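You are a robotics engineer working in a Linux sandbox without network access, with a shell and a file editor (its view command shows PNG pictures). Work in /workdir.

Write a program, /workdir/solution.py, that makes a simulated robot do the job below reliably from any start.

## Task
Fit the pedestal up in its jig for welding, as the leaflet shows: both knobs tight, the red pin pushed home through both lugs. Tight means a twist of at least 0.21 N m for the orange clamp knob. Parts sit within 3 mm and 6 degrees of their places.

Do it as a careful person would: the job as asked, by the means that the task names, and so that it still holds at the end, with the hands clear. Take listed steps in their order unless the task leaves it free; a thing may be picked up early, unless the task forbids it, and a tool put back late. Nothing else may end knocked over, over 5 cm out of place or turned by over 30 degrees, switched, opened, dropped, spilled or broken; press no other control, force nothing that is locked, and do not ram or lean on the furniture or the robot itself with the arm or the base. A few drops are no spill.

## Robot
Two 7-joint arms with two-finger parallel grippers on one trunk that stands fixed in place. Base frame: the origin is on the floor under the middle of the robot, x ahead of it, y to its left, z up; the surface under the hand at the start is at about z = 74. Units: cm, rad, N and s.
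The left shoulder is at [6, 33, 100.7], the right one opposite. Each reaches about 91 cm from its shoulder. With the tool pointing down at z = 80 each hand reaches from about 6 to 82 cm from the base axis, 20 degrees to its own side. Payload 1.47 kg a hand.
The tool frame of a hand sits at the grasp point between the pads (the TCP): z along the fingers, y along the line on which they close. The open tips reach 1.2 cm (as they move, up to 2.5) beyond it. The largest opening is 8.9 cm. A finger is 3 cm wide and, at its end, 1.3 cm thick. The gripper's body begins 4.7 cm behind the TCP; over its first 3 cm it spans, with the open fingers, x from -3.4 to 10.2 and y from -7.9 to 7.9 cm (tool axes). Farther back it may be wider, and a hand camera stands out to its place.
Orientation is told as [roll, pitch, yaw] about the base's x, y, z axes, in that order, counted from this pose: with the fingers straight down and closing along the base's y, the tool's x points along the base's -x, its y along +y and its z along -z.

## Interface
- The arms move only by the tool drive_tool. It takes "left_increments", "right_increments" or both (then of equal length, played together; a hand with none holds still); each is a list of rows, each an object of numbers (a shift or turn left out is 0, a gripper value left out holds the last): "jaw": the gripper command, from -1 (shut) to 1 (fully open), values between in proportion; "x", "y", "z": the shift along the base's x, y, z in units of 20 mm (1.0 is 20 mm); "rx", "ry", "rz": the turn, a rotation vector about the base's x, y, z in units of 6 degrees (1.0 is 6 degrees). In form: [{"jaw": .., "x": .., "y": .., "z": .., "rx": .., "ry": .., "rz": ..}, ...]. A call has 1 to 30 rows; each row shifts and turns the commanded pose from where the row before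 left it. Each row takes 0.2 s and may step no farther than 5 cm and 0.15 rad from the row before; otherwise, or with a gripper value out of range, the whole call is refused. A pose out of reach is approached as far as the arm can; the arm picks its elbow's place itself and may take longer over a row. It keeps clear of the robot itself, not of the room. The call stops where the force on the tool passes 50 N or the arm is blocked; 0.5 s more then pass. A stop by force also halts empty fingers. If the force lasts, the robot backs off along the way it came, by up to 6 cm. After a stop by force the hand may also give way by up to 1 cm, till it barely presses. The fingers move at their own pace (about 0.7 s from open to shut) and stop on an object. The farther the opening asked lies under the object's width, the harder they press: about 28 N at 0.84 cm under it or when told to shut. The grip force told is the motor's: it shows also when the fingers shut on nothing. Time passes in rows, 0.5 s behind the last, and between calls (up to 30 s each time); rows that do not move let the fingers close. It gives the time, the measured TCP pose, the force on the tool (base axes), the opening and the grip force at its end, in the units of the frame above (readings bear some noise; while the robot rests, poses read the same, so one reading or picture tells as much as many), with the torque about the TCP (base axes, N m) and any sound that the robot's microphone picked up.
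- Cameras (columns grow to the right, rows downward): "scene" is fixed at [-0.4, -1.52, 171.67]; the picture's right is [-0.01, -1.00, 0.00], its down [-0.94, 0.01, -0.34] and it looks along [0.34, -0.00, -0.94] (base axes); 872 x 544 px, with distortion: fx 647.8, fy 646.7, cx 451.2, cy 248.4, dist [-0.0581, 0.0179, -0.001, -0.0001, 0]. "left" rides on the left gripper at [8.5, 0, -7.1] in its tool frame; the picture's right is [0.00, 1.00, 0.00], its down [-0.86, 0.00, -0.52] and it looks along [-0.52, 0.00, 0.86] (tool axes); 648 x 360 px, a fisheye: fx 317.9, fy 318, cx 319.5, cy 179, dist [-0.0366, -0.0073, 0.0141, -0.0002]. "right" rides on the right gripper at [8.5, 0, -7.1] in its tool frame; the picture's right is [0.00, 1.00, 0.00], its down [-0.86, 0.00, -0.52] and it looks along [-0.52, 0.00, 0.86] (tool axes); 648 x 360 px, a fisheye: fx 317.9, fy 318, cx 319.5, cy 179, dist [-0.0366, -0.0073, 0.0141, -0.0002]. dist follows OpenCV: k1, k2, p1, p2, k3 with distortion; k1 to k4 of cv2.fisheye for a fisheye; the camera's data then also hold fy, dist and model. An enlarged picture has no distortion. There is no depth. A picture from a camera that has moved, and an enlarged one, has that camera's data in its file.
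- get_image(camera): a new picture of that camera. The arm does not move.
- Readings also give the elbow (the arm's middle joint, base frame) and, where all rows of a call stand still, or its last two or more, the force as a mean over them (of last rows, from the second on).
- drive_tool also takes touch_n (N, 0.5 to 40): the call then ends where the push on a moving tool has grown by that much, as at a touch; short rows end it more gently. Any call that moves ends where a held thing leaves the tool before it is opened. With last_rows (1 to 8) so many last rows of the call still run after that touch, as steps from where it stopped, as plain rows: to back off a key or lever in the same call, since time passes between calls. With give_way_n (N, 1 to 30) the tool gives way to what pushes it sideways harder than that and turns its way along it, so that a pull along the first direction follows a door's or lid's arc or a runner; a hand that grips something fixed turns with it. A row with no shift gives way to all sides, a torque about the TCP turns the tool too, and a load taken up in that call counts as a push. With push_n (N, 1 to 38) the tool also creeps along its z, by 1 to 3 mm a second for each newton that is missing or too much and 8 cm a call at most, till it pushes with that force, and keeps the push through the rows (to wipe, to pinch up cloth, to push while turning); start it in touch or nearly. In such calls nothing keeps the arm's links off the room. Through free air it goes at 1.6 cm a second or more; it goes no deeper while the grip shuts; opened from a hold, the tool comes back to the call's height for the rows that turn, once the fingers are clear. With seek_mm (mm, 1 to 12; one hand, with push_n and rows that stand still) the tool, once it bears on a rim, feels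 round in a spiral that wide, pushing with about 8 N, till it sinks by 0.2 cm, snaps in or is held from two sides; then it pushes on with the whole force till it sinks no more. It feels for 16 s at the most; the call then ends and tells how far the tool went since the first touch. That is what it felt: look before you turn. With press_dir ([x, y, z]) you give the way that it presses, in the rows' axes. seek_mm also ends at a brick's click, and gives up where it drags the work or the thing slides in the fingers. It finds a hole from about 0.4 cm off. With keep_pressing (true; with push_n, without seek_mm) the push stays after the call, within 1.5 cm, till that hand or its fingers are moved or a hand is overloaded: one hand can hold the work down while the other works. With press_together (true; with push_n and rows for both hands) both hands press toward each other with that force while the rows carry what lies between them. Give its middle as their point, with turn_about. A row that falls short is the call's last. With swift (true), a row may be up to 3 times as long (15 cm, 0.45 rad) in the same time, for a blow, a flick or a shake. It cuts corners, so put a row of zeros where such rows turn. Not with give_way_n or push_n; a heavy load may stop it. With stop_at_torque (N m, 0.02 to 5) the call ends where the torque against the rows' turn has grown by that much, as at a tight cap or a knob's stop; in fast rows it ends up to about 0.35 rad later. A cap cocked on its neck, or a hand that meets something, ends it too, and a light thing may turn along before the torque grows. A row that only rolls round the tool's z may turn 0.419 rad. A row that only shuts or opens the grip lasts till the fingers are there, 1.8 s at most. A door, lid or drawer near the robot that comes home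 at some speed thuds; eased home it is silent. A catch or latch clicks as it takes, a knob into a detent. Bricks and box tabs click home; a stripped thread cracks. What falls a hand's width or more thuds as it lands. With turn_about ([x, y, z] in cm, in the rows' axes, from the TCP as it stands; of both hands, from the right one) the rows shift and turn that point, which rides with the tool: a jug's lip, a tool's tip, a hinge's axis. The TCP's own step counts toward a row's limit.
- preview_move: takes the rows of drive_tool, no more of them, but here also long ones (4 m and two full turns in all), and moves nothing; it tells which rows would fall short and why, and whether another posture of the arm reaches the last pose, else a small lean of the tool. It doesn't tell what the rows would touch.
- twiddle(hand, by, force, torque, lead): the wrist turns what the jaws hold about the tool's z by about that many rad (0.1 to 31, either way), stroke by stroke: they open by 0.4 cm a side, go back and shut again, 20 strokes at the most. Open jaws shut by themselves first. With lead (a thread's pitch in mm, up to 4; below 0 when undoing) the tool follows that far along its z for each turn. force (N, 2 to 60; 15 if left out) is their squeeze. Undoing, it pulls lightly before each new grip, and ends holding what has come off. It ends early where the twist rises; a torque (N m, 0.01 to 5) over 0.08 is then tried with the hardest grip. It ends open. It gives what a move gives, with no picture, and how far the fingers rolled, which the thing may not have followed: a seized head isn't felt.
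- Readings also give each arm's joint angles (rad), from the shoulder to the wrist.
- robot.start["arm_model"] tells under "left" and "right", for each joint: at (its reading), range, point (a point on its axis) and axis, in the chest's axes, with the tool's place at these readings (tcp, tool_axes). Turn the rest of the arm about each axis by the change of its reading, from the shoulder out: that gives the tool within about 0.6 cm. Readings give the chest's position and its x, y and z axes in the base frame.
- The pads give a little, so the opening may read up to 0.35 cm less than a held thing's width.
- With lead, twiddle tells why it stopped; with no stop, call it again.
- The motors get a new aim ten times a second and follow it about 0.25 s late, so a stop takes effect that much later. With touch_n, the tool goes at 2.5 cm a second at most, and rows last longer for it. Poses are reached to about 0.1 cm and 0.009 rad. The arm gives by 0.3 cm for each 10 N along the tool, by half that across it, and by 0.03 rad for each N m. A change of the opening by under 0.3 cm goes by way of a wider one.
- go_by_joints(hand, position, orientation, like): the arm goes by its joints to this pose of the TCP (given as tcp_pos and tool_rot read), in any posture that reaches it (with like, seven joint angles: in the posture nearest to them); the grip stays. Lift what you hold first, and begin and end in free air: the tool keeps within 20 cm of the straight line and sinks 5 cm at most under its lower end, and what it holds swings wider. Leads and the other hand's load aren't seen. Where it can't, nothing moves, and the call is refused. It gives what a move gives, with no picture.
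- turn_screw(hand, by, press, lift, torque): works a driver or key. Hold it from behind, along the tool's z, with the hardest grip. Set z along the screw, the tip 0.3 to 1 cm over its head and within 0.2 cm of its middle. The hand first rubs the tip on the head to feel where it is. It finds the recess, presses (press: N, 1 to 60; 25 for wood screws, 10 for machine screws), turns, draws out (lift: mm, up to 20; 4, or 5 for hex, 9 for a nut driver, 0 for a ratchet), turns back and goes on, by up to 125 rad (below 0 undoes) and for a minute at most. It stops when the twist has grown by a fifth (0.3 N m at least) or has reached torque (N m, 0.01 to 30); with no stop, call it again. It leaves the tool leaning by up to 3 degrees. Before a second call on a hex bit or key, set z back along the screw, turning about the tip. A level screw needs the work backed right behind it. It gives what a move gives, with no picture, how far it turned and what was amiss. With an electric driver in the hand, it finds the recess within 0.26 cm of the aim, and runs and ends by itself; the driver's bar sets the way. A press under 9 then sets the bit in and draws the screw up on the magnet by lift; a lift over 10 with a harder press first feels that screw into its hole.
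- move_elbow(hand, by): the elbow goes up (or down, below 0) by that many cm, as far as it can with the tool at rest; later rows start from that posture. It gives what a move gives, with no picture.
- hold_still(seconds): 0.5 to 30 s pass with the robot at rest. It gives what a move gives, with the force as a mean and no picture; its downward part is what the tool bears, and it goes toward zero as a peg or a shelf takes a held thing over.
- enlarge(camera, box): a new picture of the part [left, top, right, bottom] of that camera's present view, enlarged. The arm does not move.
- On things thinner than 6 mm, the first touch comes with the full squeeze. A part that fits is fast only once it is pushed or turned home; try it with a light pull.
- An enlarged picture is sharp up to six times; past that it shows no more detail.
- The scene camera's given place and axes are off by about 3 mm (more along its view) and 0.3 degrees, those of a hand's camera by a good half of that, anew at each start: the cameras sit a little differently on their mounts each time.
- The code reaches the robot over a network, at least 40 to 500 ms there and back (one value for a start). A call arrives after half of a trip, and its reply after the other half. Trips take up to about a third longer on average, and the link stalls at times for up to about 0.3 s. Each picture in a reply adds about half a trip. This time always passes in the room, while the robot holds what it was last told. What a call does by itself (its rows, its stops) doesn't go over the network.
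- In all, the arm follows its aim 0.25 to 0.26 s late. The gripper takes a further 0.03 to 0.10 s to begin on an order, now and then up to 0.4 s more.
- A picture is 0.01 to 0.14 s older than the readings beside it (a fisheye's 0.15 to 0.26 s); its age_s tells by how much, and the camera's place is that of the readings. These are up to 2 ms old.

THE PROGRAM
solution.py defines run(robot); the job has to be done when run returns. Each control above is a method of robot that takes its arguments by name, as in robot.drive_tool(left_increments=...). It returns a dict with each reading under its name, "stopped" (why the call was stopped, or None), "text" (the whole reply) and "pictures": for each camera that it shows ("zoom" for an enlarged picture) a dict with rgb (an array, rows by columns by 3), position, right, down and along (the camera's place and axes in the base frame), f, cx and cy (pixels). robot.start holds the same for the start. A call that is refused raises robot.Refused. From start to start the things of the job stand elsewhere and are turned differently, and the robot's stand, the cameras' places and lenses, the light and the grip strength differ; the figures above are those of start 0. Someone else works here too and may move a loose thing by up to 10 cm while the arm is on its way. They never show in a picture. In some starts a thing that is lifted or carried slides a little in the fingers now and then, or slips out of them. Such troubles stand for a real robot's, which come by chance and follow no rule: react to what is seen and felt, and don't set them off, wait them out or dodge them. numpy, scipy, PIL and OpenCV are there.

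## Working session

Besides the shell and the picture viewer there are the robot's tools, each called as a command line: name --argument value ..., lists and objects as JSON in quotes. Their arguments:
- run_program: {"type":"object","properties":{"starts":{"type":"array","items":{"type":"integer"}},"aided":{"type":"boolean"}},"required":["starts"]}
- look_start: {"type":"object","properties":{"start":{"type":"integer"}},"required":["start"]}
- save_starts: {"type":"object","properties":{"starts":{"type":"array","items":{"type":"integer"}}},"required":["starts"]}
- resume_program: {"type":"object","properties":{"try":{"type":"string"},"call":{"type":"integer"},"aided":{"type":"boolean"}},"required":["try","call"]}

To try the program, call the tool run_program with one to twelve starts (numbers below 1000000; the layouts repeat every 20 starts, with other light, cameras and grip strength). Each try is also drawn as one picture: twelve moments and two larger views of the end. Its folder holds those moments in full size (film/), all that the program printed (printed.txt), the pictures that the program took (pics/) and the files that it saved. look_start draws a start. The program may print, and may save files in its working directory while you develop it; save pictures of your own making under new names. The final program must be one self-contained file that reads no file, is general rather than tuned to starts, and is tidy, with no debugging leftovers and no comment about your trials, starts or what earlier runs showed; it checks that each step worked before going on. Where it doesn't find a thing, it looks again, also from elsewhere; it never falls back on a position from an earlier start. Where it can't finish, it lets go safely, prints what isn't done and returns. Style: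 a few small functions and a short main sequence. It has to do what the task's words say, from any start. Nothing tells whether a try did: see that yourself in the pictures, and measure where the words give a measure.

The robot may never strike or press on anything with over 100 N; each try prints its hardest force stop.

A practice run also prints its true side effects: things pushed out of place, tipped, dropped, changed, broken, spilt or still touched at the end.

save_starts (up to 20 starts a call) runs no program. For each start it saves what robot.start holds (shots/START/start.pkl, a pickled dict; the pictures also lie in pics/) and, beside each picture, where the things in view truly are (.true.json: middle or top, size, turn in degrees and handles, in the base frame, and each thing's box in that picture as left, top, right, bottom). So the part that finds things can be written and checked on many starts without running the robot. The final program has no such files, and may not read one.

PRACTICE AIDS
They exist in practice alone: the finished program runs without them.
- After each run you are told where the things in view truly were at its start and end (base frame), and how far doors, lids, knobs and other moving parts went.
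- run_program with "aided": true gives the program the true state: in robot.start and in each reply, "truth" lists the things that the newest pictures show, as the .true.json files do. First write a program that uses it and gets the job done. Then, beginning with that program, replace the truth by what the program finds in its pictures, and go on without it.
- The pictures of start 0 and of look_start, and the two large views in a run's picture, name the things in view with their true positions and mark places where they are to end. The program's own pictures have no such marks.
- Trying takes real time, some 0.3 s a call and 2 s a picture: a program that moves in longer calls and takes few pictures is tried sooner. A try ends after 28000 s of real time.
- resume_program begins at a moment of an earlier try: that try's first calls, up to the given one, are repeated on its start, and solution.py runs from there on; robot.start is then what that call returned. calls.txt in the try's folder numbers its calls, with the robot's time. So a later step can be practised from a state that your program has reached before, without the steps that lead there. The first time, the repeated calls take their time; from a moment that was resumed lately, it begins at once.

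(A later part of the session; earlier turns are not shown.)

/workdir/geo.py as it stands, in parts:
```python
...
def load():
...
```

```bash
cd /workdir && for s in 1 3 4; do echo == $s; grep -E "travel|t: " runs/019_start$s/notes.txt | tail -n +9 | head -4| sed 's/  */ /g; s/\[ /[/g' | cut -c1-520; done; echo; grep -B2 "SETBACK the right" runs/019_start0/notes.txt | grep -v SETB| sed 's/  */ /g; s/\[ /[/g' | cut -c1-260 | head -5
```

```text
== 1
#38 t83 c23 travel left [33.072 -12.568 93.629] 47 [0.115 0.15 0.862 2.051 -0.175 0.791 -2.314] stopped in row 15 (left hand): the force on the tool passed its limit at 50 N (the readings are from after the stop) (hand on the other arm); the commanded pose is now the measured one
#38 t83 c23 t: 83.1 | left_tcp_pos: [37.36, -10.43, 94.45] | left_tool_rot: [-0.131, -0.163, -0.232] | left_force: [1.5, 3.9, -0.2] | left_ft_torque: [-0.13, 0.04, -0.12] | left_width: 8.31 | left_grasp_force: 0.0 | left_joint angles: [0.115, 0.15, 0.862, 2.051, -0.175, 0.791, -2.314] | left_elbow: [13.17, 28.0, 129.4] | right_tcp_pos: [37.1, -20.14, 92.37] | right_tool_rot: [-0.004, -0.005, -0.812] | right_force: [0.2, -3.6, -0.1] | right_ft_torque: [0.25, 0.03, 0.0] | right_width: 8.91 | right_grasp_force: 0.1 | 
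#40 t85 c23 travel right [42. -36. 120.] 22 [-0.063 -0.59 0.419 2.546 0.079 1.143 -1.588] stopped in row 8 (left hand): the force on the tool passed its limit at 65 N (the readings are from after the stop) (hand on the other arm); the commanded pose is now the measured one
#40 t85 c23 t: 85.3 | left_tcp_pos: [38.63, -11.92, 97.22] | left_tool_rot: [-0.157, -0.115, -0.159] | left_force: [0.0, -1.8, 0.6] | left_ft_torque: [0.07, 0.0, -0.04] | left_width: 8.36 | left_grasp_force: 0.1 | left_joint angles: [0.134, 0.209, 0.853, 1.908, -0.166, 0.906, -2.258] | left_elbow: [14.73, 27.64, 128.49] | right_tcp_pos: [35.71, -23.57, 96.43] | right_tool_rot: [0.005, -0.157, -1.295] | right_force: [-1.0, 0.3, 0.5] | right_ft_torque: [-0.02, -0.02, 0.03] | right_width: 8.91 | right_grasp_force: 0.3
== 3
#38 t92 c27 travel left [37.817 -12.455 93.602] 47 [-0.054 0.293 1.009 1.953 -0.328 0.838 -2.248] stopped in row 15 (right hand): the arm was blocked (hand on the other arm); the commanded pose is now the measured one
#38 t92 c27 t: 92.3 | left_tcp_pos: [41.43, -10.17, 94.67] | left_tool_rot: [-0.14, -0.159, -0.201] | left_force: [0.2, -0.2, -1.7] | left_ft_torque: [-0.03, 0.06, 0.03] | left_width: 8.87 | left_grasp_force: 0.0 | left_joint angles: [-0.054, 0.293, 1.009, 1.953, -0.328, 0.838, -2.248] | left_elbow: [17.45, 29.26, 127.83] | right_tcp_pos: [41.61, -20.51, 91.89] | right_tool_rot: [-0.019, -0.002, -0.792] | right_force: [-0.5, -3.8, -0.4] | right_ft_torque: [0.34, -0.04, -0.06] | right_width: 8.87 | right_grasp_force
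#40 t98 c28 travel right [42. -36. 120.] 22 [-0.784 -0.571 0.38 2.011 0.239 1.679 -0.522] None
#40 t98 c28 t: 97.7 | left_tcp_pos: [41.48, -10.03, 94.79] | left_tool_rot: [-0.129, -0.176, -0.204] | left_force: [-0.1, -0.3, 0.3] | left_mean force: [-0.05, 0.05, 0.09] | left_ft_torque: [-0.01, 0.0, 0.01] | left_width: 8.87 | left_grasp_force: 0.0 | left_joint angles: [-0.045, 0.284, 1.002, 1.957, -0.347, 0.834, -2.236] | left_elbow: [17.12, 29.16, 128.03] | right_tcp_pos: [36.92, -38.37, 114.04] | right_tool_rot: [-0.038, 0.007, -3.056] | right_force: [-0.5, 0.4, -0.7] | right_mean force: [-0.11, -0.04, 0.1] |
== 4
#37 t88 c27 travel left [41.742 -3.722 93.579] 9 [-0.021 -0.054 0.78 2.224 0.216 0.644 2.698] None
#37 t88 c27 t: 87.6 | left_tcp_pos: [42.26, -3.64, 95.73] | left_tool_rot: [0.004, -0.335, -1.056] | left_force: [-11.8, 20.7, 34.9] | left_mean force: [-10.42, 20.18, 35.09] | left_ft_torque: [-2.2, -0.62, -0.35] | left_width: 8.88 | left_grasp_force: 0.0 | left_joint angles: [-0.021, -0.054, 0.78, 2.224, 0.216, 0.644, 2.698] | left_elbow: [8.0, 29.38, 130.28] | right_tcp_pos: [46.4, -14.37, 95.56] | right_tool_rot: [-0.047, -0.042, -0.918] | right_force: [11.5, -20.7, -34.1] | right_mean force: [11.45, -20.76, -3
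#39 t93 c28 travel right [42. -36. 120.] 22 [-0.899 -0.375 0.581 1.651 0.209 1.801 -0.304] None
#42 t100 c28 travel left [42. 36. 120.] 21 [0.035 -0.414 -0.08 1.852 -0.035 1.62 -0.042] None

#109 t240 c81 travel right [38.503 -32.783 90.74 ] 22 [0.482 -0.286 -0.405 2.51 -0.284 0.927 -1.426] stopped in row 14 (right hand): the arm was blocked (forearm on something outside); the commanded pose is now the measured one
#109 t240 c81 t: 239.6 | left_tcp_pos: [27.74, 13.24, 99.75] | left_tool_rot: [0.0, -0.447, -1.049] | left_force: [-0.7, -0.6, 0.5] | left_ft_torque: [0.01, -0.03, 0.01] | left_width: 8.86 | left_grasp_force: 0.2 | left_joint angles: [-0.204, -1.255, 0.553, 2.
--
#654 t1313 c146 travel right [54.89 -18.374 92.037] 26 [-0.735 0.497 1.356 1.995 -0.504 1.206 0.927] stopped in row 17 (right hand): the arm was blocked; the commanded pose is now the measured one
#654 t1313 c146 t: 1313.1 | left_tcp_pos: [27.83, 13.04, 99.76] | left_tool_rot: [-0.001, -0.452, -1.047] | left_force: [-0.2, -0.4, 0.7] | left_ft_torque: [0.0, 0.01, 0.01] | left_width: 8.86 | left_grasp_force: 0.2 | left_joint angles: [-0.199, -1.248, 0.555
```

```bash
cd /workdir && grep -E "^#(6[3-6][0-9]) " runs/019_start0/notes.txt | grep -E "travel|t: |preview" | sed 's/  */ /g; s/\[ /[/g; s/t: .*right_tcp/right_tcp/' | cut -c1-400 | head -14;  grep -E "^#(10[0-9]) " runs/019_start0/notes.txt | grep -E "t: " | sed 's/  */ /g; s/\[ /[/g; s/t: .*right_tcp/right_tcp/' | cut -c1-400; python3 -c "
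import pickle,numpy as np
s=pickle.load(open('shots/0/start.pkl','rb'))['arm_model']['right']
for k in ('range','point','axis','at'): print(k,np.round(s[k],2).tolist())"
```

```text
#630 t1274 c144 travel right [41.953 25.88 82.427] 3 [0.902 1.061 0.234 0.833 -0.147 1.332 2.702] None
#635 t1281 c144 preview right every row is in reach
#637 t1291 c144 travel right [36.786 -2.679 85.77 ] 35 [-0.485 0.681 1.506 2.196 -0.932 1.253 -0.054] None
#653 t1309 c146 preview right every row is in reach
#654 t1313 c146 travel right [54.89 -18.374 92.037] 26 [-0.735 0.497 1.356 1.995 -0.504 1.206 0.927] stopped in row 17 (right hand): the arm was blocked; the commanded pose is now the measured one
#654 t1313 c146 right_tcp_pos: [47.83, -12.0, 90.89] | right_tool_rot: [0.061, -0.099, 3.058] | right_force: [0.3, -0.6, 0.0] | right_ft_torque: [0.02, 0.02, -0.03] | right_width: 8.9 | right_grasp_force: 0.0 | right_joint angles: [-0.735, 0.497, 1.356, 1.995, -0.504, 1.206, 0.927] | right_elbow: [20.34, -39.08, 125.9] | right joints allow a turn about the tool's z of: [2.269, -4.363] | the right 
#655 t1313 c146 preview right every row is in reach
#656 t1315 c146 travel right [35.471 -15.056 96.418] 17 [-0.782 0.461 1.388 2.023 -0.449 1.185 0.988] stopped in row 4 (right hand): the arm was blocked; the commanded pose is now the measured one
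#656 t1315 c146 right_tcp_pos: [47.05, -11.91, 91.33] | right_tool_rot: [0.05, -0.103, 2.965] | right_force: [1.0, -0.4, 0.3] | right_ft_torque: [-0.02, -0.03, 0.02] | right_width: 8.9 | right_grasp_force: 0.1 | right_joint angles: [-0.782, 0.461, 1.388, 2.023, -0.449, 1.185, 0.988] | right_elbow: [19.74, -39.09, 126.38] | right joints allow a turn about the tool's z of: [2.269, -4.538] | the righ
#657 t1315 c146 preview right every row is in reach
#658 t1317 c146 travel right [35.471 -15.056 96.418] 16 [-0.801 0.449 1.403 2.035 -0.426 1.18 1.011] stopped in row 3 (right hand): the arm was blocked; the commanded pose is now the measured one
#658 t1317 c146 right_tcp_pos: [46.62, -11.78, 91.49] | right_tool_rot: [0.046, -0.11, 2.932] | right_force: [0.5, 0.2, -0.1] | right_ft_torque: [0.0, 0.01, 0.03] | right_width: 8.9 | right_grasp_force: 0.0 | right_joint angles: [-0.801, 0.449, 1.403, 2.035, -0.426, 1.18, 1.011] | right_elbow: [19.16, -39.21, 126.57] | right joints allow a turn about the tool's z of: [2.269, -4.538] | the right fo
#659 t1317 c147 preview right every row is in reach
#660 t1318 c147 travel right [42. -36. 120.] 14 [-0.812 0.443 1.415 2.04 -0.421 1.178 1.007] stopped in row 3 (right hand): the arm was blocked; the commanded pose is now the measured one
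#109 t240 c81 right_tcp_pos: [42.32, -32.79, 90.15] | right_tool_rot: [-0.016, -0.113, -1.449] | right_force: [-1.0, 0.6, -0.4] | right_ft_torque: [-0.01, 0.0, -0.01] | right_width: 8.89 | right_grasp_force: 0.1 | right_joint angles: [0.482, -0.286, -0.405, 2.51, -0.284, 0.927, -1.426] | right_elbow: [3.74, -36.54, 130.04] | right joints allow a turn about the tool's z of: [4.712, -2.269] | the ri
range [[-3.05, 3.05], [-2.02, 2.06], [-3.05, 3.05], [-0.05, 3.16], [-3.05, 3.05], [-1.66, 3.11], [-3.05, 3.05]]
point [[6.0, -33.0, 0.0], [6.0, -33.0, 0.0], [8.71, -19.3, 25.76], [13.75, -20.75, 26.0], [47.07, -31.79, 24.97], [47.07, -31.79, 24.97], [54.0, -34.94, 15.28]]
axis [[0.0, 0.0, 1.0], [0.98, -0.19, 0.0], [0.09, 0.47, 0.88], [0.26, 0.84, -0.47], [0.89, -0.4, -0.22], [0.41, 0.91, 0.0], [0.0, 0.0, -1.0]]
at [-1.77, -0.5, 1.48, 1.88, 0.51, 1.34, 2.71]
```

View /workdir/runs/019_start0/film.png

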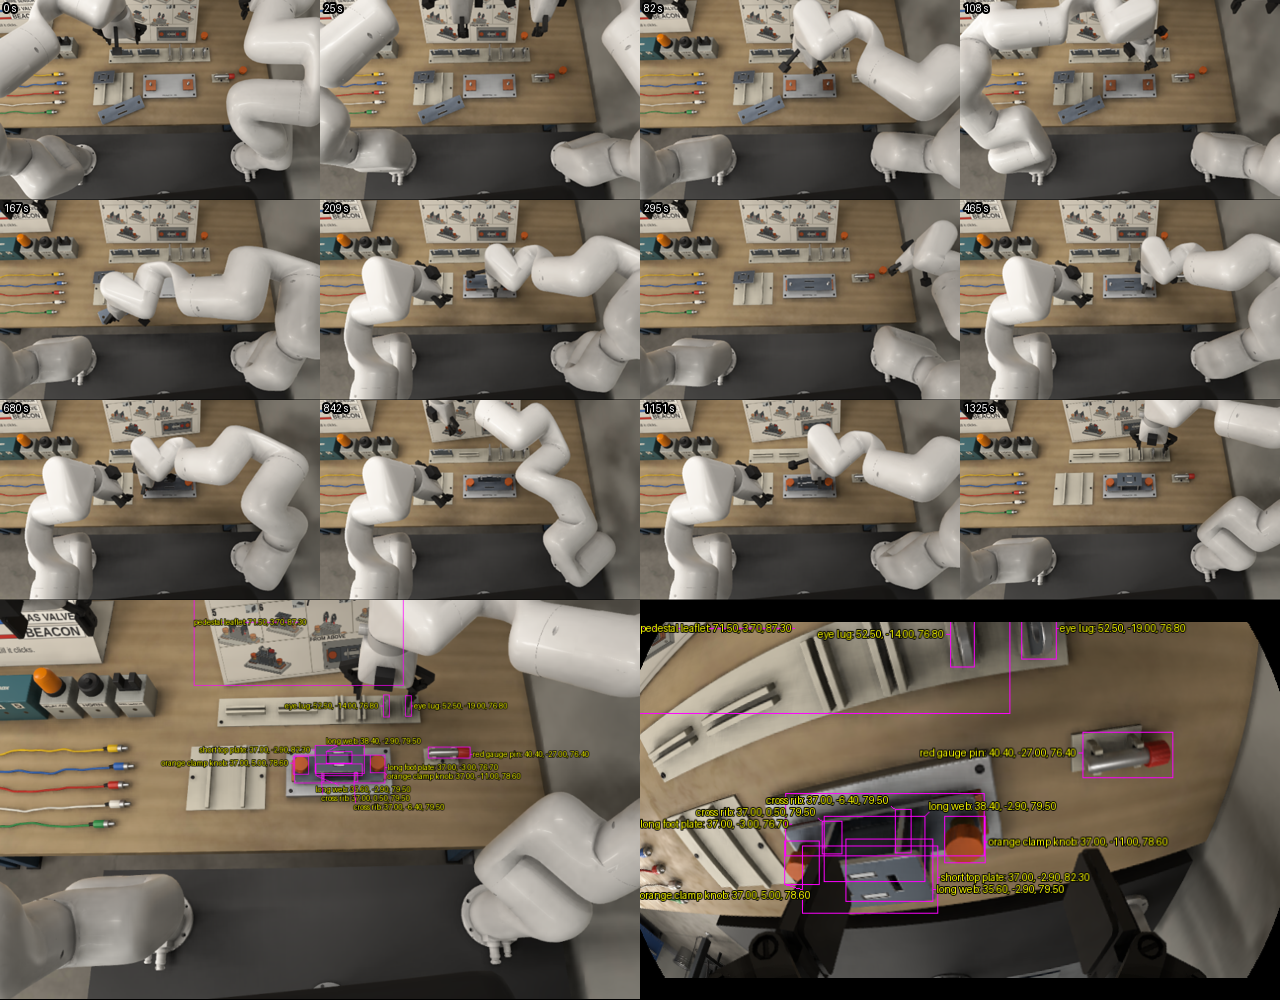

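```bash
cd /workdir && wc -l src/*.py && cat src/00_head.py src/10_shapes.py src/20_vision.py
```

```text
  110 src/00_head.py
  199 src/10_shapes.py
  171 src/20_vision.py
  173 src/30_arm.py
  122 src/40_cell.py
  218 src/50_search.py
   79 src/60_grips.py
  126 src/65_pick.py
  202 src/70_job.py
 1400 total
"""Fits the pivot pedestal up in its jig. Lengths are in cm, angles in rad, poses are 4x4 matrices."""
import contextlib
import functools
import itertools
import math
from collections import namedtuple

import cv2
import numpy as np

cv2.setNumThreads(1)

HANDS = ("left", "right")
OTHER = {"left": "right", "right": "left"}
X, Y, Z = np.eye(3)
QUARTER = math.pi / 2
TABLE_Z = 74.0
CAMERA_SIZE = 4.0


class Trouble(Exception):
    """A step did not work."""


class Lost(Trouble):
    """A part is not where it was taken to be."""

    def __init__(self, part, message):
        super().__init__(message)
        self.part = part


# ---------------------------------------------------------------- poses

def rotation(vector):
    return cv2.Rodrigues(np.asarray(vector, float))[0]


def rotation_vector(matrix):
    half = np.array([matrix[2, 1] - matrix[1, 2], matrix[0, 2] - matrix[2, 0], matrix[1, 0] - matrix[0, 1]]) / 2
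    sine, cosine = np.linalg.norm(half), (np.trace(matrix) - 1) / 2
    if cosine < -0.99:
        return cv2.Rodrigues(np.ascontiguousarray(matrix))[0].ravel()
    return half * math.atan2(sine, cosine) / max(sine, 1e-12)


def frame(position=(0, 0, 0), axes=np.eye(3)):
    pose = np.eye(4)
    pose[:3, :3], pose[:3, 3] = axes, position
    return pose


def shift(x=0.0, y=0.0, z=0.0):
    return frame((x, y, z))


def turn(axis, angle):
    return frame(axes=rotation(np.asarray(axis) * angle))


def inverse(pose):
    return frame(-pose[:3, 3] @ pose[:3, :3], pose[:3, :3].T)


def transform(pose, points):
    return np.asarray(points) @ pose[:3, :3].T + pose[:3, 3]


def twist(step):
    """The pose for a shift and a rotation vector."""
    return frame(step[:3], rotation(step[3:]))


def offset(pose, other):
    """The shift and the rotation vector, in the axes of pose, that lead to other."""
    relative = inverse(pose) @ other
    return np.r_[relative[:3, 3], rotation_vector(relative[:3, :3])]


def mismatch(pose, other):
    """One figure for how far two poses are apart; 0.1 rad counts as 1 cm."""
    return np.linalg.norm(offset(pose, other) * (1, 1, 1, 10, 10, 10))


def unit(vector):
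    return vector / np.maximum(np.linalg.norm(vector, axis=-1, keepdims=True), 1e-9)


def angle_between(a, b):
    return math.acos(np.clip(unit(a) @ unit(b), -1, 1))


def tipping(a, b):
    """The least rotation that takes direction a to direction b."""
    return rotation(unit(np.cross(a, b) + 1e-9) * angle_between(a, b))


DOWN = turn(Y, math.pi)


def tool_pose(position, angles):
    roll, pitch, yaw = angles
    return frame(position) @ turn(Z, yaw) @ turn(Y, pitch) @ turn(X, roll) @ DOWN


def tool_angles(pose):
    m = (pose @ DOWN)[:3, :3]
    return [math.atan2(m[2, 1], m[2, 2]), math.asin(np.clip(-m[2, 0], -1, 1)), math.atan2(m[1, 0], m[0, 0])]


# ---------------------------------------------------------------- shapes

def rectangle(length, width, x=0.0, y=0.0, corner=0.0):
    signs = np.array([(1, 1), (-1, 1), (-1, -1), (1, -1)])
    centres = signs * (length / 2 - corner, width / 2 - corner) + (x, y)
    if not corner:
        return centres
    return np.vstack([arc(corner, k * QUARTER, (k + 1) * QUARTER, 5) + c for k, c in enumerate(centres)])


def arc(radius, begin, end, count):
    angles = np.linspace(begin, end, count)
    return radius * np.c_[np.cos(angles), np.sin(angles)]


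def circle(diameter, x=0.0, y=0.0):
    return arc(diameter / 2, 0, 2 * math.pi, 25)[:-1] + (x, y)


def mirrored(half):
    """A closed outline from its right half, given from the bottom to the top."""
    half = np.asarray(half, float)
    return np.vstack([half, half[::-1] * (-1, 1)])


def crossing(box, points, rays):
    """Which rays cross the box, and at what share of their length they enter and leave it."""
    a, b = (box.low - points) / rays, (box.high - points) / rays
    enter, leave = np.maximum(np.minimum(a, b).max(1), 0), np.minimum(np.maximum(a, b).min(1), 1)
    return enter < leave, enter, leave


class Prism:
    """An outline with holes, drawn out along z. Knows its edges and the distance to any point."""

    def __init__(self, outline, low, high, holes=(), rims=(True, True), spacing=0.25):
        self.loops = [np.asarray(outline, float)] + [np.asarray(hole, float)[::-1] for hole in holes]
        self.low = np.r_[self.loops[0].min(0), low]
        self.high = np.r_[self.loops[0].max(0), high]
        self.rims, self.spacing = rims, spacing
        self.field = None if len(outline) == 4 and not holes else self.distance_field()

    def distance_field(self, scale=40):
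        size = np.ceil((self.high - self.low)[:2] * scale).astype(int) + 3
        mask = np.zeros(size[::-1], np.uint8)
        cv2.fillPoly(mask, [np.round((loop - self.low[:2]) * scale + 1).astype(np.int32) for loop in self.loops], 1)
        outside, inside = (cv2.distanceTransform(m, cv2.DIST_L2, 3) for m in (1 - mask, mask))
        return (outside - inside + mask) / scale, scale

    def distance(self, points):
        beyond = np.maximum(self.low - points, points - self.high)
        if self.field is not None:
            field, scale = self.field
            nearest = np.clip(points[..., :2], self.low[:2], self.high[:2])
            cell = np.round((nearest - self.low[:2]) * scale + 1).astype(int)
            flat = field[cell[..., 1], cell[..., 0]] + np.linalg.norm(points[..., :2] - nearest, axis=-1)
            beyond = np.stack([flat, beyond[..., 2]], -1)
        return np.linalg.norm(np.maximum(beyond, 0), axis=-1) + np.minimum(beyond.max(-1), 0)

    def hides(self, points, rays):
        hidden, enter, leave = crossing(self, points, rays)
        if hidden.any():
            along = enter[hidden, None] + (leave - enter)[hidden, None] * np.linspace(0.06, 0.94, 9)
            inside = self.distance(points[hidden, None] + rays[hidden, None] * along[..., None]) < -0.02
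            hidden[hidden] = inside.any(1)
        return hidden

    def edges(self):
        """Rows of: point, direction, the normals of the two faces that meet there, whether it is a crease."""
        rows = []
        for loop in self.loops:
            sides = np.c_[np.roll(loop, -1, 0) - loop, np.zeros(len(loop))]
            lengths = np.linalg.norm(sides, axis=1)
            normals, starts = np.cross(unit(sides), Z), np.cumsum(lengths) - lengths
            for s in np.arange(self.spacing / 2, lengths.sum(), self.spacing):
                k = np.searchsorted(starts, s) - 1
                point = loop[k] + sides[k, :2] * (s - starts[k]) / lengths[k]
                for used, z, face in zip(self.rims, (self.low[2], self.high[2]), (-Z, Z)):
                    if used:
                        rows.append(np.r_[point, z, unit(sides[k]), face, normals[k], 1])
            for k, point in enumerate(loop if self.rims[0] else ()):
                for z in np.arange(self.low[2] + self.spacing, self.high[2] - self.spacing / 2, self.spacing):
                    rows.append(np.r_[point, z, Z, normals[k - 1], normals[k], 0])
        return np.reshape(rows, (-1, 13))


def block(low, high):
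    (x0, y0, z0), (x1, y1, z1) = low, high
    return Prism(rectangle(x1 - x0, y1 - y0, (x0 + x1) / 2, (y0 + y1) / 2), z0, z1, rims=(False, False))


class Shape:
    def __init__(self, *prisms):
        self.prisms = prisms
        self.edges = np.vstack([prism.edges() for prism in prisms])
        self.low = np.min([prism.low for prism in prisms], 0)
        self.high = np.max([prism.high for prism in prisms], 0)
        self.middle = (self.low + self.high) / 2
        self.radius = np.linalg.norm(self.high - self.low) / 2

    def facing(self, eye):
        """The edges that are turned toward eye."""
        rays = eye - self.edges[:, :3]
        first, second = ((rays * self.edges[:, k:k + 3]).sum(1) > 0 for k in (6, 9))
        return self.edges[np.where(self.edges[:, 12] > 0, first | second, first != second)]


def sheet(outline, thickness, holes=()):
    return Shape(Prism(outline, -thickness / 2, thickness / 2, holes, spacing=0.2))


def slab(length, width, top, x=0.0, y=0.0, bottom=0.0):
    return Prism(rectangle(length, width, x, y), bottom, top, rims=TOP_RIM)


def bolt(x, y, level):
    return Prism(circle(0.84, x, y), level, level + 0.18, rims=TOP_RIM)


BOTH = (-1, 1)
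TOP_RIM = (False, True)
STUD_X, WEB_Y, RIB_X, LUG_X = 8.0, 1.4, 3.42, 2.3
PLATE, WEB_HEIGHT, TAB, EYE_HEIGHT, STUD_HEIGHT, PIN_LENGTH = 0.6, 5.0, 0.55, 2.55, 2.3, 6.35
PAD_Z, BASE_Z, PITCH_MM = 2.36, 0.4, 1.5
STANDING = turn(X, QUARTER)
ACROSS = turn(Z, QUARTER) @ STANDING

# Sheets lie in their xy plane, with y up once they stand. The knob's and the pin's z points to the head.
# A thing is told by the colour of its first prism.
SHAPES = {
    "foot plate": sheet(rectangle(19.13, 5.74, corner=0.45), PLATE,
                        [rectangle(4.05, 0.63, y=s * WEB_Y) for s in BOTH] + [circle(1.12, s * STUD_X) for s in BOTH]),
    "top plate": sheet(rectangle(9.93, 5.74, corner=0.25), PLATE,
                       [rectangle(2.55, 0.63, y=s * WEB_Y) for s in BOTH]
                       + [rectangle(0.73, 2.12, x=s * LUG_X) for s in BOTH]),
    "web": sheet(mirrored([(1.81, -TAB), (1.96, -0.4), (1.96, 0), (4.8, 0), (4.8, 5), (3.9, 5), (3.75, 4.85),
                           (3.75, 2.45), (3.09, 2.45), (3.09, 4.85), (2.94, 5), (1.2, 5), (1.2, 5.4), (1.05, 5.55)]), 0.5),
    "rib": sheet(mirrored([(0.92, 0), (1.07, 0.15), (1.07, 2.55), (1.73, 2.55), (1.73, 0.15), (1.88, 0),
                           (2.9, 0), (2.9, 5)]), 0.5),
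    "lug": sheet(mirrored(np.vstack([[(0.85, -TAB), (1, -0.4), (1, 0), (2.16, 0), (2.16, 0.7)],
                                     arc(1.66, 0.25, 1.44, 6) + (0, EYE_HEIGHT)])), 0.6, [circle(1.8, y=EYE_HEIGHT)]),
    "knob": Shape(Prism(circle(3.16), 1.6, 3.2, spacing=0.15), Prism(circle(2.0), 0, 1.6, spacing=0.15)),
    "pin": Shape(Prism(circle(2.36), 0, 2.3, spacing=0.15), Prism(circle(1.58), -6.1, 0, spacing=0.15),
                 Prism(circle(1.15), -PIN_LENGTH, -6.1, spacing=0.15)),
    "jig": Shape(slab(22.87, 10.86, -1.03, bottom=-PAD_Z),
                 *[Prism(rectangle(4.37, 4.8, s * STUD_X), -1.03, 0, rims=TOP_RIM, spacing=0.15) for s in BOTH],
                 *[Prism(circle(0.82, s * STUD_X), 0, STUD_HEIGHT - 0.04, rims=TOP_RIM, spacing=0.15) for s in BOTH],
                 *[bolt(s * 10.4, t * 4.4, -1.03) for s in BOTH for t in BOTH]),
    "tray": Shape(slab(17, 15, BASE_Z), *[slab(0.8, 14.4, 1.4, s * 3.9) for s in BOTH],
                  *[bolt(s * 7.7, 0, BASE_Z) for s in BOTH]),
    "rack": Shape(slab(46.5, 7.2, BASE_Z), *[bolt(s * 22.45, s * 2.75, BASE_Z) for s in BOTH],
                  *[slab(9.2, 0.5, 1.7, x, s * 0.58) for x in (4.65, 16.65) for s in BOTH],
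                  *[slab(0.5, length, 1.7, x + s * 0.6) for s in BOTH
                    for x, length in ((-4.85, 5.8), (-9.85, 5.8), (-15.35, 4.4), (-20.35, 4.4))]),
    "pin rest": Shape(slab(7.5, 3.9, BASE_Z), *[slab(0.8, 2.6, 2.4, x) for x in (-2.8, 1.7)]),
    "leaflet": Shape(Prism([(0, 0), (18.5, 0), (18.5, 26.5)], -21, 21, spacing=0.5)),
}


ROUND = [turn(Z, k * math.pi / 12) for k in range(24)]
FLIPS = [np.eye(4), turn(Y, math.pi), turn(Z, math.pi), turn(X, math.pi)]
SYMMETRIES = {"foot plate": FLIPS, "top plate": FLIPS, "web": FLIPS[:2], "rib": FLIPS[:2], "lug": FLIPS[:2],
              "knob": ROUND, "pin": ROUND}


class Thing:
    """A shape at a pose. place is its pose in the jig's frame by design, once it has been fitted."""

    def __init__(self, kind, pose, shape=None):
        self.kind, self.pose, self.shape = kind, pose, shape or SHAPES[kind]
        self.place = None

    def middle(self):
        return transform(self.pose, self.shape.middle)

    def touches(self, points, room=0.0):
        """Whether any of the points is nearer than its room."""
        local, room = transform(inverse(self.pose), points), np.broadcast_to(room, len(points))
        near = np.maximum(self.shape.low - local, local - self.shape.high).max(1) < room
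        return near.any() and any((prism.distance(local[near]) < room[near]).any() for prism in self.shape.prisms)

    def points(self):
        return transform(self.pose, self.shape.edges[:, :3])

    def hides(self, points, eye):
        points, eye = (transform(inverse(self.pose), p) for p in (points, eye))
        rays = eye - points - CAMERA_SIZE * unit(eye - points) + 1e-9
        hidden = crossing(self.shape, points, rays)[0]
        if hidden.any():
            hidden[hidden] = np.any([prism.hides(points[hidden], rays[hidden]) for prism in self.shape.prisms], 0)
        return hidden

    def outline(self, eye, screens=()):
        """The shape's edges that show from eye."""
        edges = self.shape.facing(transform(inverse(self.pose), eye))
        for thing in {self, *screens}:
            edges = edges[~thing.hides(transform(self.pose, edges[:, :3]), eye)]
        return edges

# ---------------------------------------------------------------- fitting shapes to pictures

def camera_pose(picture):
    return frame(picture["position"], np.array([picture[k] for k in ("right", "down", "along")]).T)


class View:
    """An undistorted picture. mount is the camera's correction, shared by all its pictures."""

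    def __init__(self, picture, mount, screens=()):
        self.rgb, self.mount, self.screens = picture["rgb"], mount, list(screens)
        self.given = camera_pose(picture)
        self.focal, self.centre = picture["f"], np.array([picture["cx"], picture["cy"]])
        image = cv2.GaussianBlur(np.log(self.rgb.astype(np.float32) + 30), (0, 0), 0.7)
        gx, gy = (cv2.Scharr(image, cv2.CV_32F, *order, scale=1 / 32) for order in ((1, 0), (0, 1)))
        self.gradient = np.dstack([(gx * gx - gy * gy).mean(2), (2 * gx * gy).mean(2)])

    def pose(self):
        return self.given @ self.mount

    def eye(self):
        return self.pose()[:3, 3]

    def project(self, points):
        local = transform(inverse(self.pose()), points)
        depth = np.maximum(local[..., 2], 0.1)
        return local[..., :2] / depth[..., None] * self.focal + self.centre, depth

    def ray(self, pixels):
        flat = (np.asarray(pixels) - self.centre) / self.focal
        return unit(np.concatenate([flat, np.ones_like(flat[..., :1])], -1) @ self.pose()[:3, :3].T)

    def on_level(self, pixels, z):
        rays = self.ray(pixels)
        return self.eye() + rays * (z - self.eye()[2]) / np.minimum(rays[..., 2:], -0.05)

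    def from_above(self, point, radius, scale):
        """The picture as this eye would see it looking straight down, with scale pixels to the cm at the point."""
        eye, size = self.eye(), round(2 * radius * scale)
        centre = size / 2 + scale * (eye - point)[:2] * (1, -1)
        columns, rows = np.meshgrid(*(np.arange(size) - centre[:, None]) / scale)
        pixels = self.project(np.dstack([eye[0] + columns, eye[1] - rows, np.full_like(rows, point[2])]))[0]
        rgb = cv2.remap(self.rgb, pixels.astype(np.float32), None, cv2.INTER_LINEAR)
        return View(dict(rgb=rgb, position=eye, right=X, down=-Y, along=-Z, f=scale * (eye - point)[2],
                         cx=centre[0], cy=centre[1]), np.eye(4))

    def colours(self):
        """A mask for each colour, judged against the wood of the table to take out the camera's cast."""
        red, green, blue = np.log(cv2.blur(self.rgb.astype(np.float32), (3, 3)) + 8).transpose(2, 0, 1)
        warmth, lit = red - blue, red > 3.5
        warmth += 0.42 - np.median(np.r_[warmth[lit & (warmth > 0.22) & (warmth < 0.7)], [0.42] * 1000])
        return {"steel": lit & (warmth < 0.04), "pale": lit & (warmth < 0.24), "wood": lit & (abs(warmth - 0.48) < 0.21),
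                "orange": (warmth > 0.9) & (red - green < 0.66 * warmth),
                "red": (warmth > 0.6) & (red - green > 0.66 * warmth)}

    def contains(self, pixels, border=3):
        return ((pixels > border) & (pixels < np.array(self.rgb.shape[1::-1]) - 1 - border)).all(-1)

    def contour(self, pose, edges):
        """The edge points in this picture: place, pixel, depth and normal in the picture."""
        points = transform(pose, edges[:, :3])
        pixels, depth = self.project(points)
        along = self.project(points + 0.01 * edges[:, 3:6] @ pose[:3, :3].T)[0] - pixels
        used = self.contains(pixels) & (np.linalg.norm(along, axis=1) > 0.002 * self.focal / depth)
        return points[used], pixels[used], depth[used], unit(along[used])[:, ::-1] * (1, -1)

    def strength(self, pixels, normals):
        """How strong an edge with these normals is at these pixels (one row of pixels for each normal)."""
        field = cv2.remap(self.gradient, pixels.astype(np.float32), None, cv2.INTER_LINEAR)
        nx, ny = normals.T[..., None]
        return np.sqrt(np.maximum(field[..., 0] * (nx * nx - ny * ny) + field[..., 1] * 2 * nx * ny, 0))

    def match(self, pose, edges, reach):
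        """For each edge point: its place, the normal of the plane through eye and edge, the gap (cm) to the
        likeliest edge in the picture, that edge's weight, and the size of a pixel there."""
        points, pixels, depth, normals = self.contour(pose, edges)
        if not len(points):
            return points, points, depth, depth, depth
        size = depth / self.focal
        spread = np.hypot(reach / size, 0.7)
        step = max(0.5, np.median(spread) / 25)
        steps = np.arange(-1, 1.001, 1 / math.ceil(2.5 * spread.max() / step)) * 2.5 * spread.max()
        profile = self.strength(pixels[:, None] + normals[:, None] * steps[:, None], normals)
        before, here, after = profile[:, :-2], profile[:, 1:-1], profile[:, 2:]
        weight = ((here > before) & (here >= after)) * here ** 2 / (here ** 2 + FAINT_EDGE ** 2)
        best = np.argmax(weight * here ** 0.25 * np.exp(-0.5 * (steps[1:-1] / spread[:, None]) ** 2), 1)
        before, here, after, weight = (a[np.arange(len(best)), best] for a in (before, here, after, weight))
        gap = steps[1:-1][best] + (steps[1] - steps[0]) * (after - before) / (2 * (2 * here - before - after) + 1e-9)
        slant = ((pixels - self.centre) * normals).sum(1) / self.focal
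        return points, np.c_[normals, -slant] @ self.pose()[:3, :3].T, gap * size, weight, size


FAINT_EDGE = 0.015
ANY_POSE = (3, 3, 3, 0.4, 0.4, 0.4)


def sliding(pose):
    """The freedom of a thing that rests level."""
    vertical = np.abs(pose[2, :3]) > 0.7
    return np.r_[np.where(vertical, 0.005, 3), np.where(vertical, 0.2, 1e-4)]


def narrowing(reach):
    return [max(reach * 0.7 ** k, 0.03) for k in range(3 + math.ceil(math.log(0.03 / reach, 0.7)))]


def sights(thing, views, screens):
    """Each view with the thing's edges that it shows."""
    return [(view, thing.outline(view.eye(), view.screens + list(screens))) for view in views]


def edge_equations(pose, view, edges, reach):
    """Weighted linear equations for the thing's and for the camera's step, and the gaps that they should close."""
    points, planes, gaps, weight, size = view.match(pose, edges, reach)
    weight = np.sqrt(weight / (1 + (gaps / np.hypot(0.7 * reach, 0.4 * size)) ** 2) ** 2) / np.hypot(0.1, 2 * size)
    blocks = []
    for moved in (pose, view.pose()):
        normals, arms = planes @ moved[:3, :3], transform(inverse(moved), points)
        blocks.append(np.c_[normals, np.cross(arms, normals)] * weight[:, None])
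    return blocks[0], -blocks[1], gaps * weight


def snap(pose, seen, reach, expected, freedom):
    """The nearest pose that lies on the pictures' edges, held to the expected one with these standard deviations."""
    prior = np.diag(1 / np.asarray(freedom, float))
    for scale in narrowing(reach):
        rows, _, gaps = map(np.concatenate, zip(*[edge_equations(pose, *sight, scale) for sight in seen]))
        rows, gaps = np.vstack([rows, prior]), np.r_[gaps, prior @ offset(pose, expected)]
        pose = pose @ twist(np.linalg.solve(rows.T @ rows, rows.T @ gaps))
    return pose


def agreement(pose, seen):
    """The share of the edges in sight that the pictures confirm."""
    _, _, gaps, weight, size = map(np.concatenate, zip(*[view.match(pose, edges, 0.03) for view, edges in seen]))
    return (weight * np.exp(-0.5 * (gaps / np.hypot(0.04, 0.7 * size)) ** 2)).sum() / max(len(gaps), 40)


def support(thing, views, screens=()):
    return agreement(thing.pose, sights(thing, views, screens))


def fit(thing, views, reach, freedom=ANY_POSE, screens=()):
    """Moves the thing onto the edges within reach, trying each way out of a false match. Returns its support."""
    expected = thing.pose
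    thing.pose = snap(expected, sights(thing, views, screens), reach, expected, freedom)
    seen = sights(thing, views, screens)
    best = agreement(thing.pose, seen)
    sizes = 1.3 * reach * np.r_[1, 1, 1, [1 / 3] * 3]
    for kick, sign in itertools.product(np.diag(sizes)[sizes < 2 * np.asarray(freedom)], BOTH):
        pose = snap(thing.pose @ twist(sign * kick), seen, reach / 2, expected, freedom)
        share = agreement(pose, seen)
        if share > best + 0.015:
            thing.pose, best = pose, share
    return support(thing, views, screens)


def calibrate(thing, views, mounts, screens):
    """Refines the cameras' mounts together with the pose of a thing that stands on the table."""
    deviations = np.concatenate([sliding(thing.pose)] + [[0.2] * 3 + [0.004] * 3] * len(mounts))
    seen = sights(thing, views, screens)
    for scale in narrowing(0.25) + [0.03] * 3:
        matrix = np.diag(1 / deviations ** 2)
        vector = matrix @ np.concatenate([np.zeros(6)] + [offset(mount, np.eye(4)) for mount in mounts])
        for view, edges in seen:
            of_thing, of_camera, gaps = edge_equations(thing.pose, view, edges, scale)
            rows = np.hstack([of_thing] + [of_camera * (mount is view.mount) for mount in mounts])
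            matrix, vector = matrix + rows.T @ rows, vector + rows.T @ gaps
        for pose, step in zip([thing.pose] + mounts, np.linalg.solve(matrix, vector).reshape(-1, 6)):
            pose[:] = pose @ twist(step)
```

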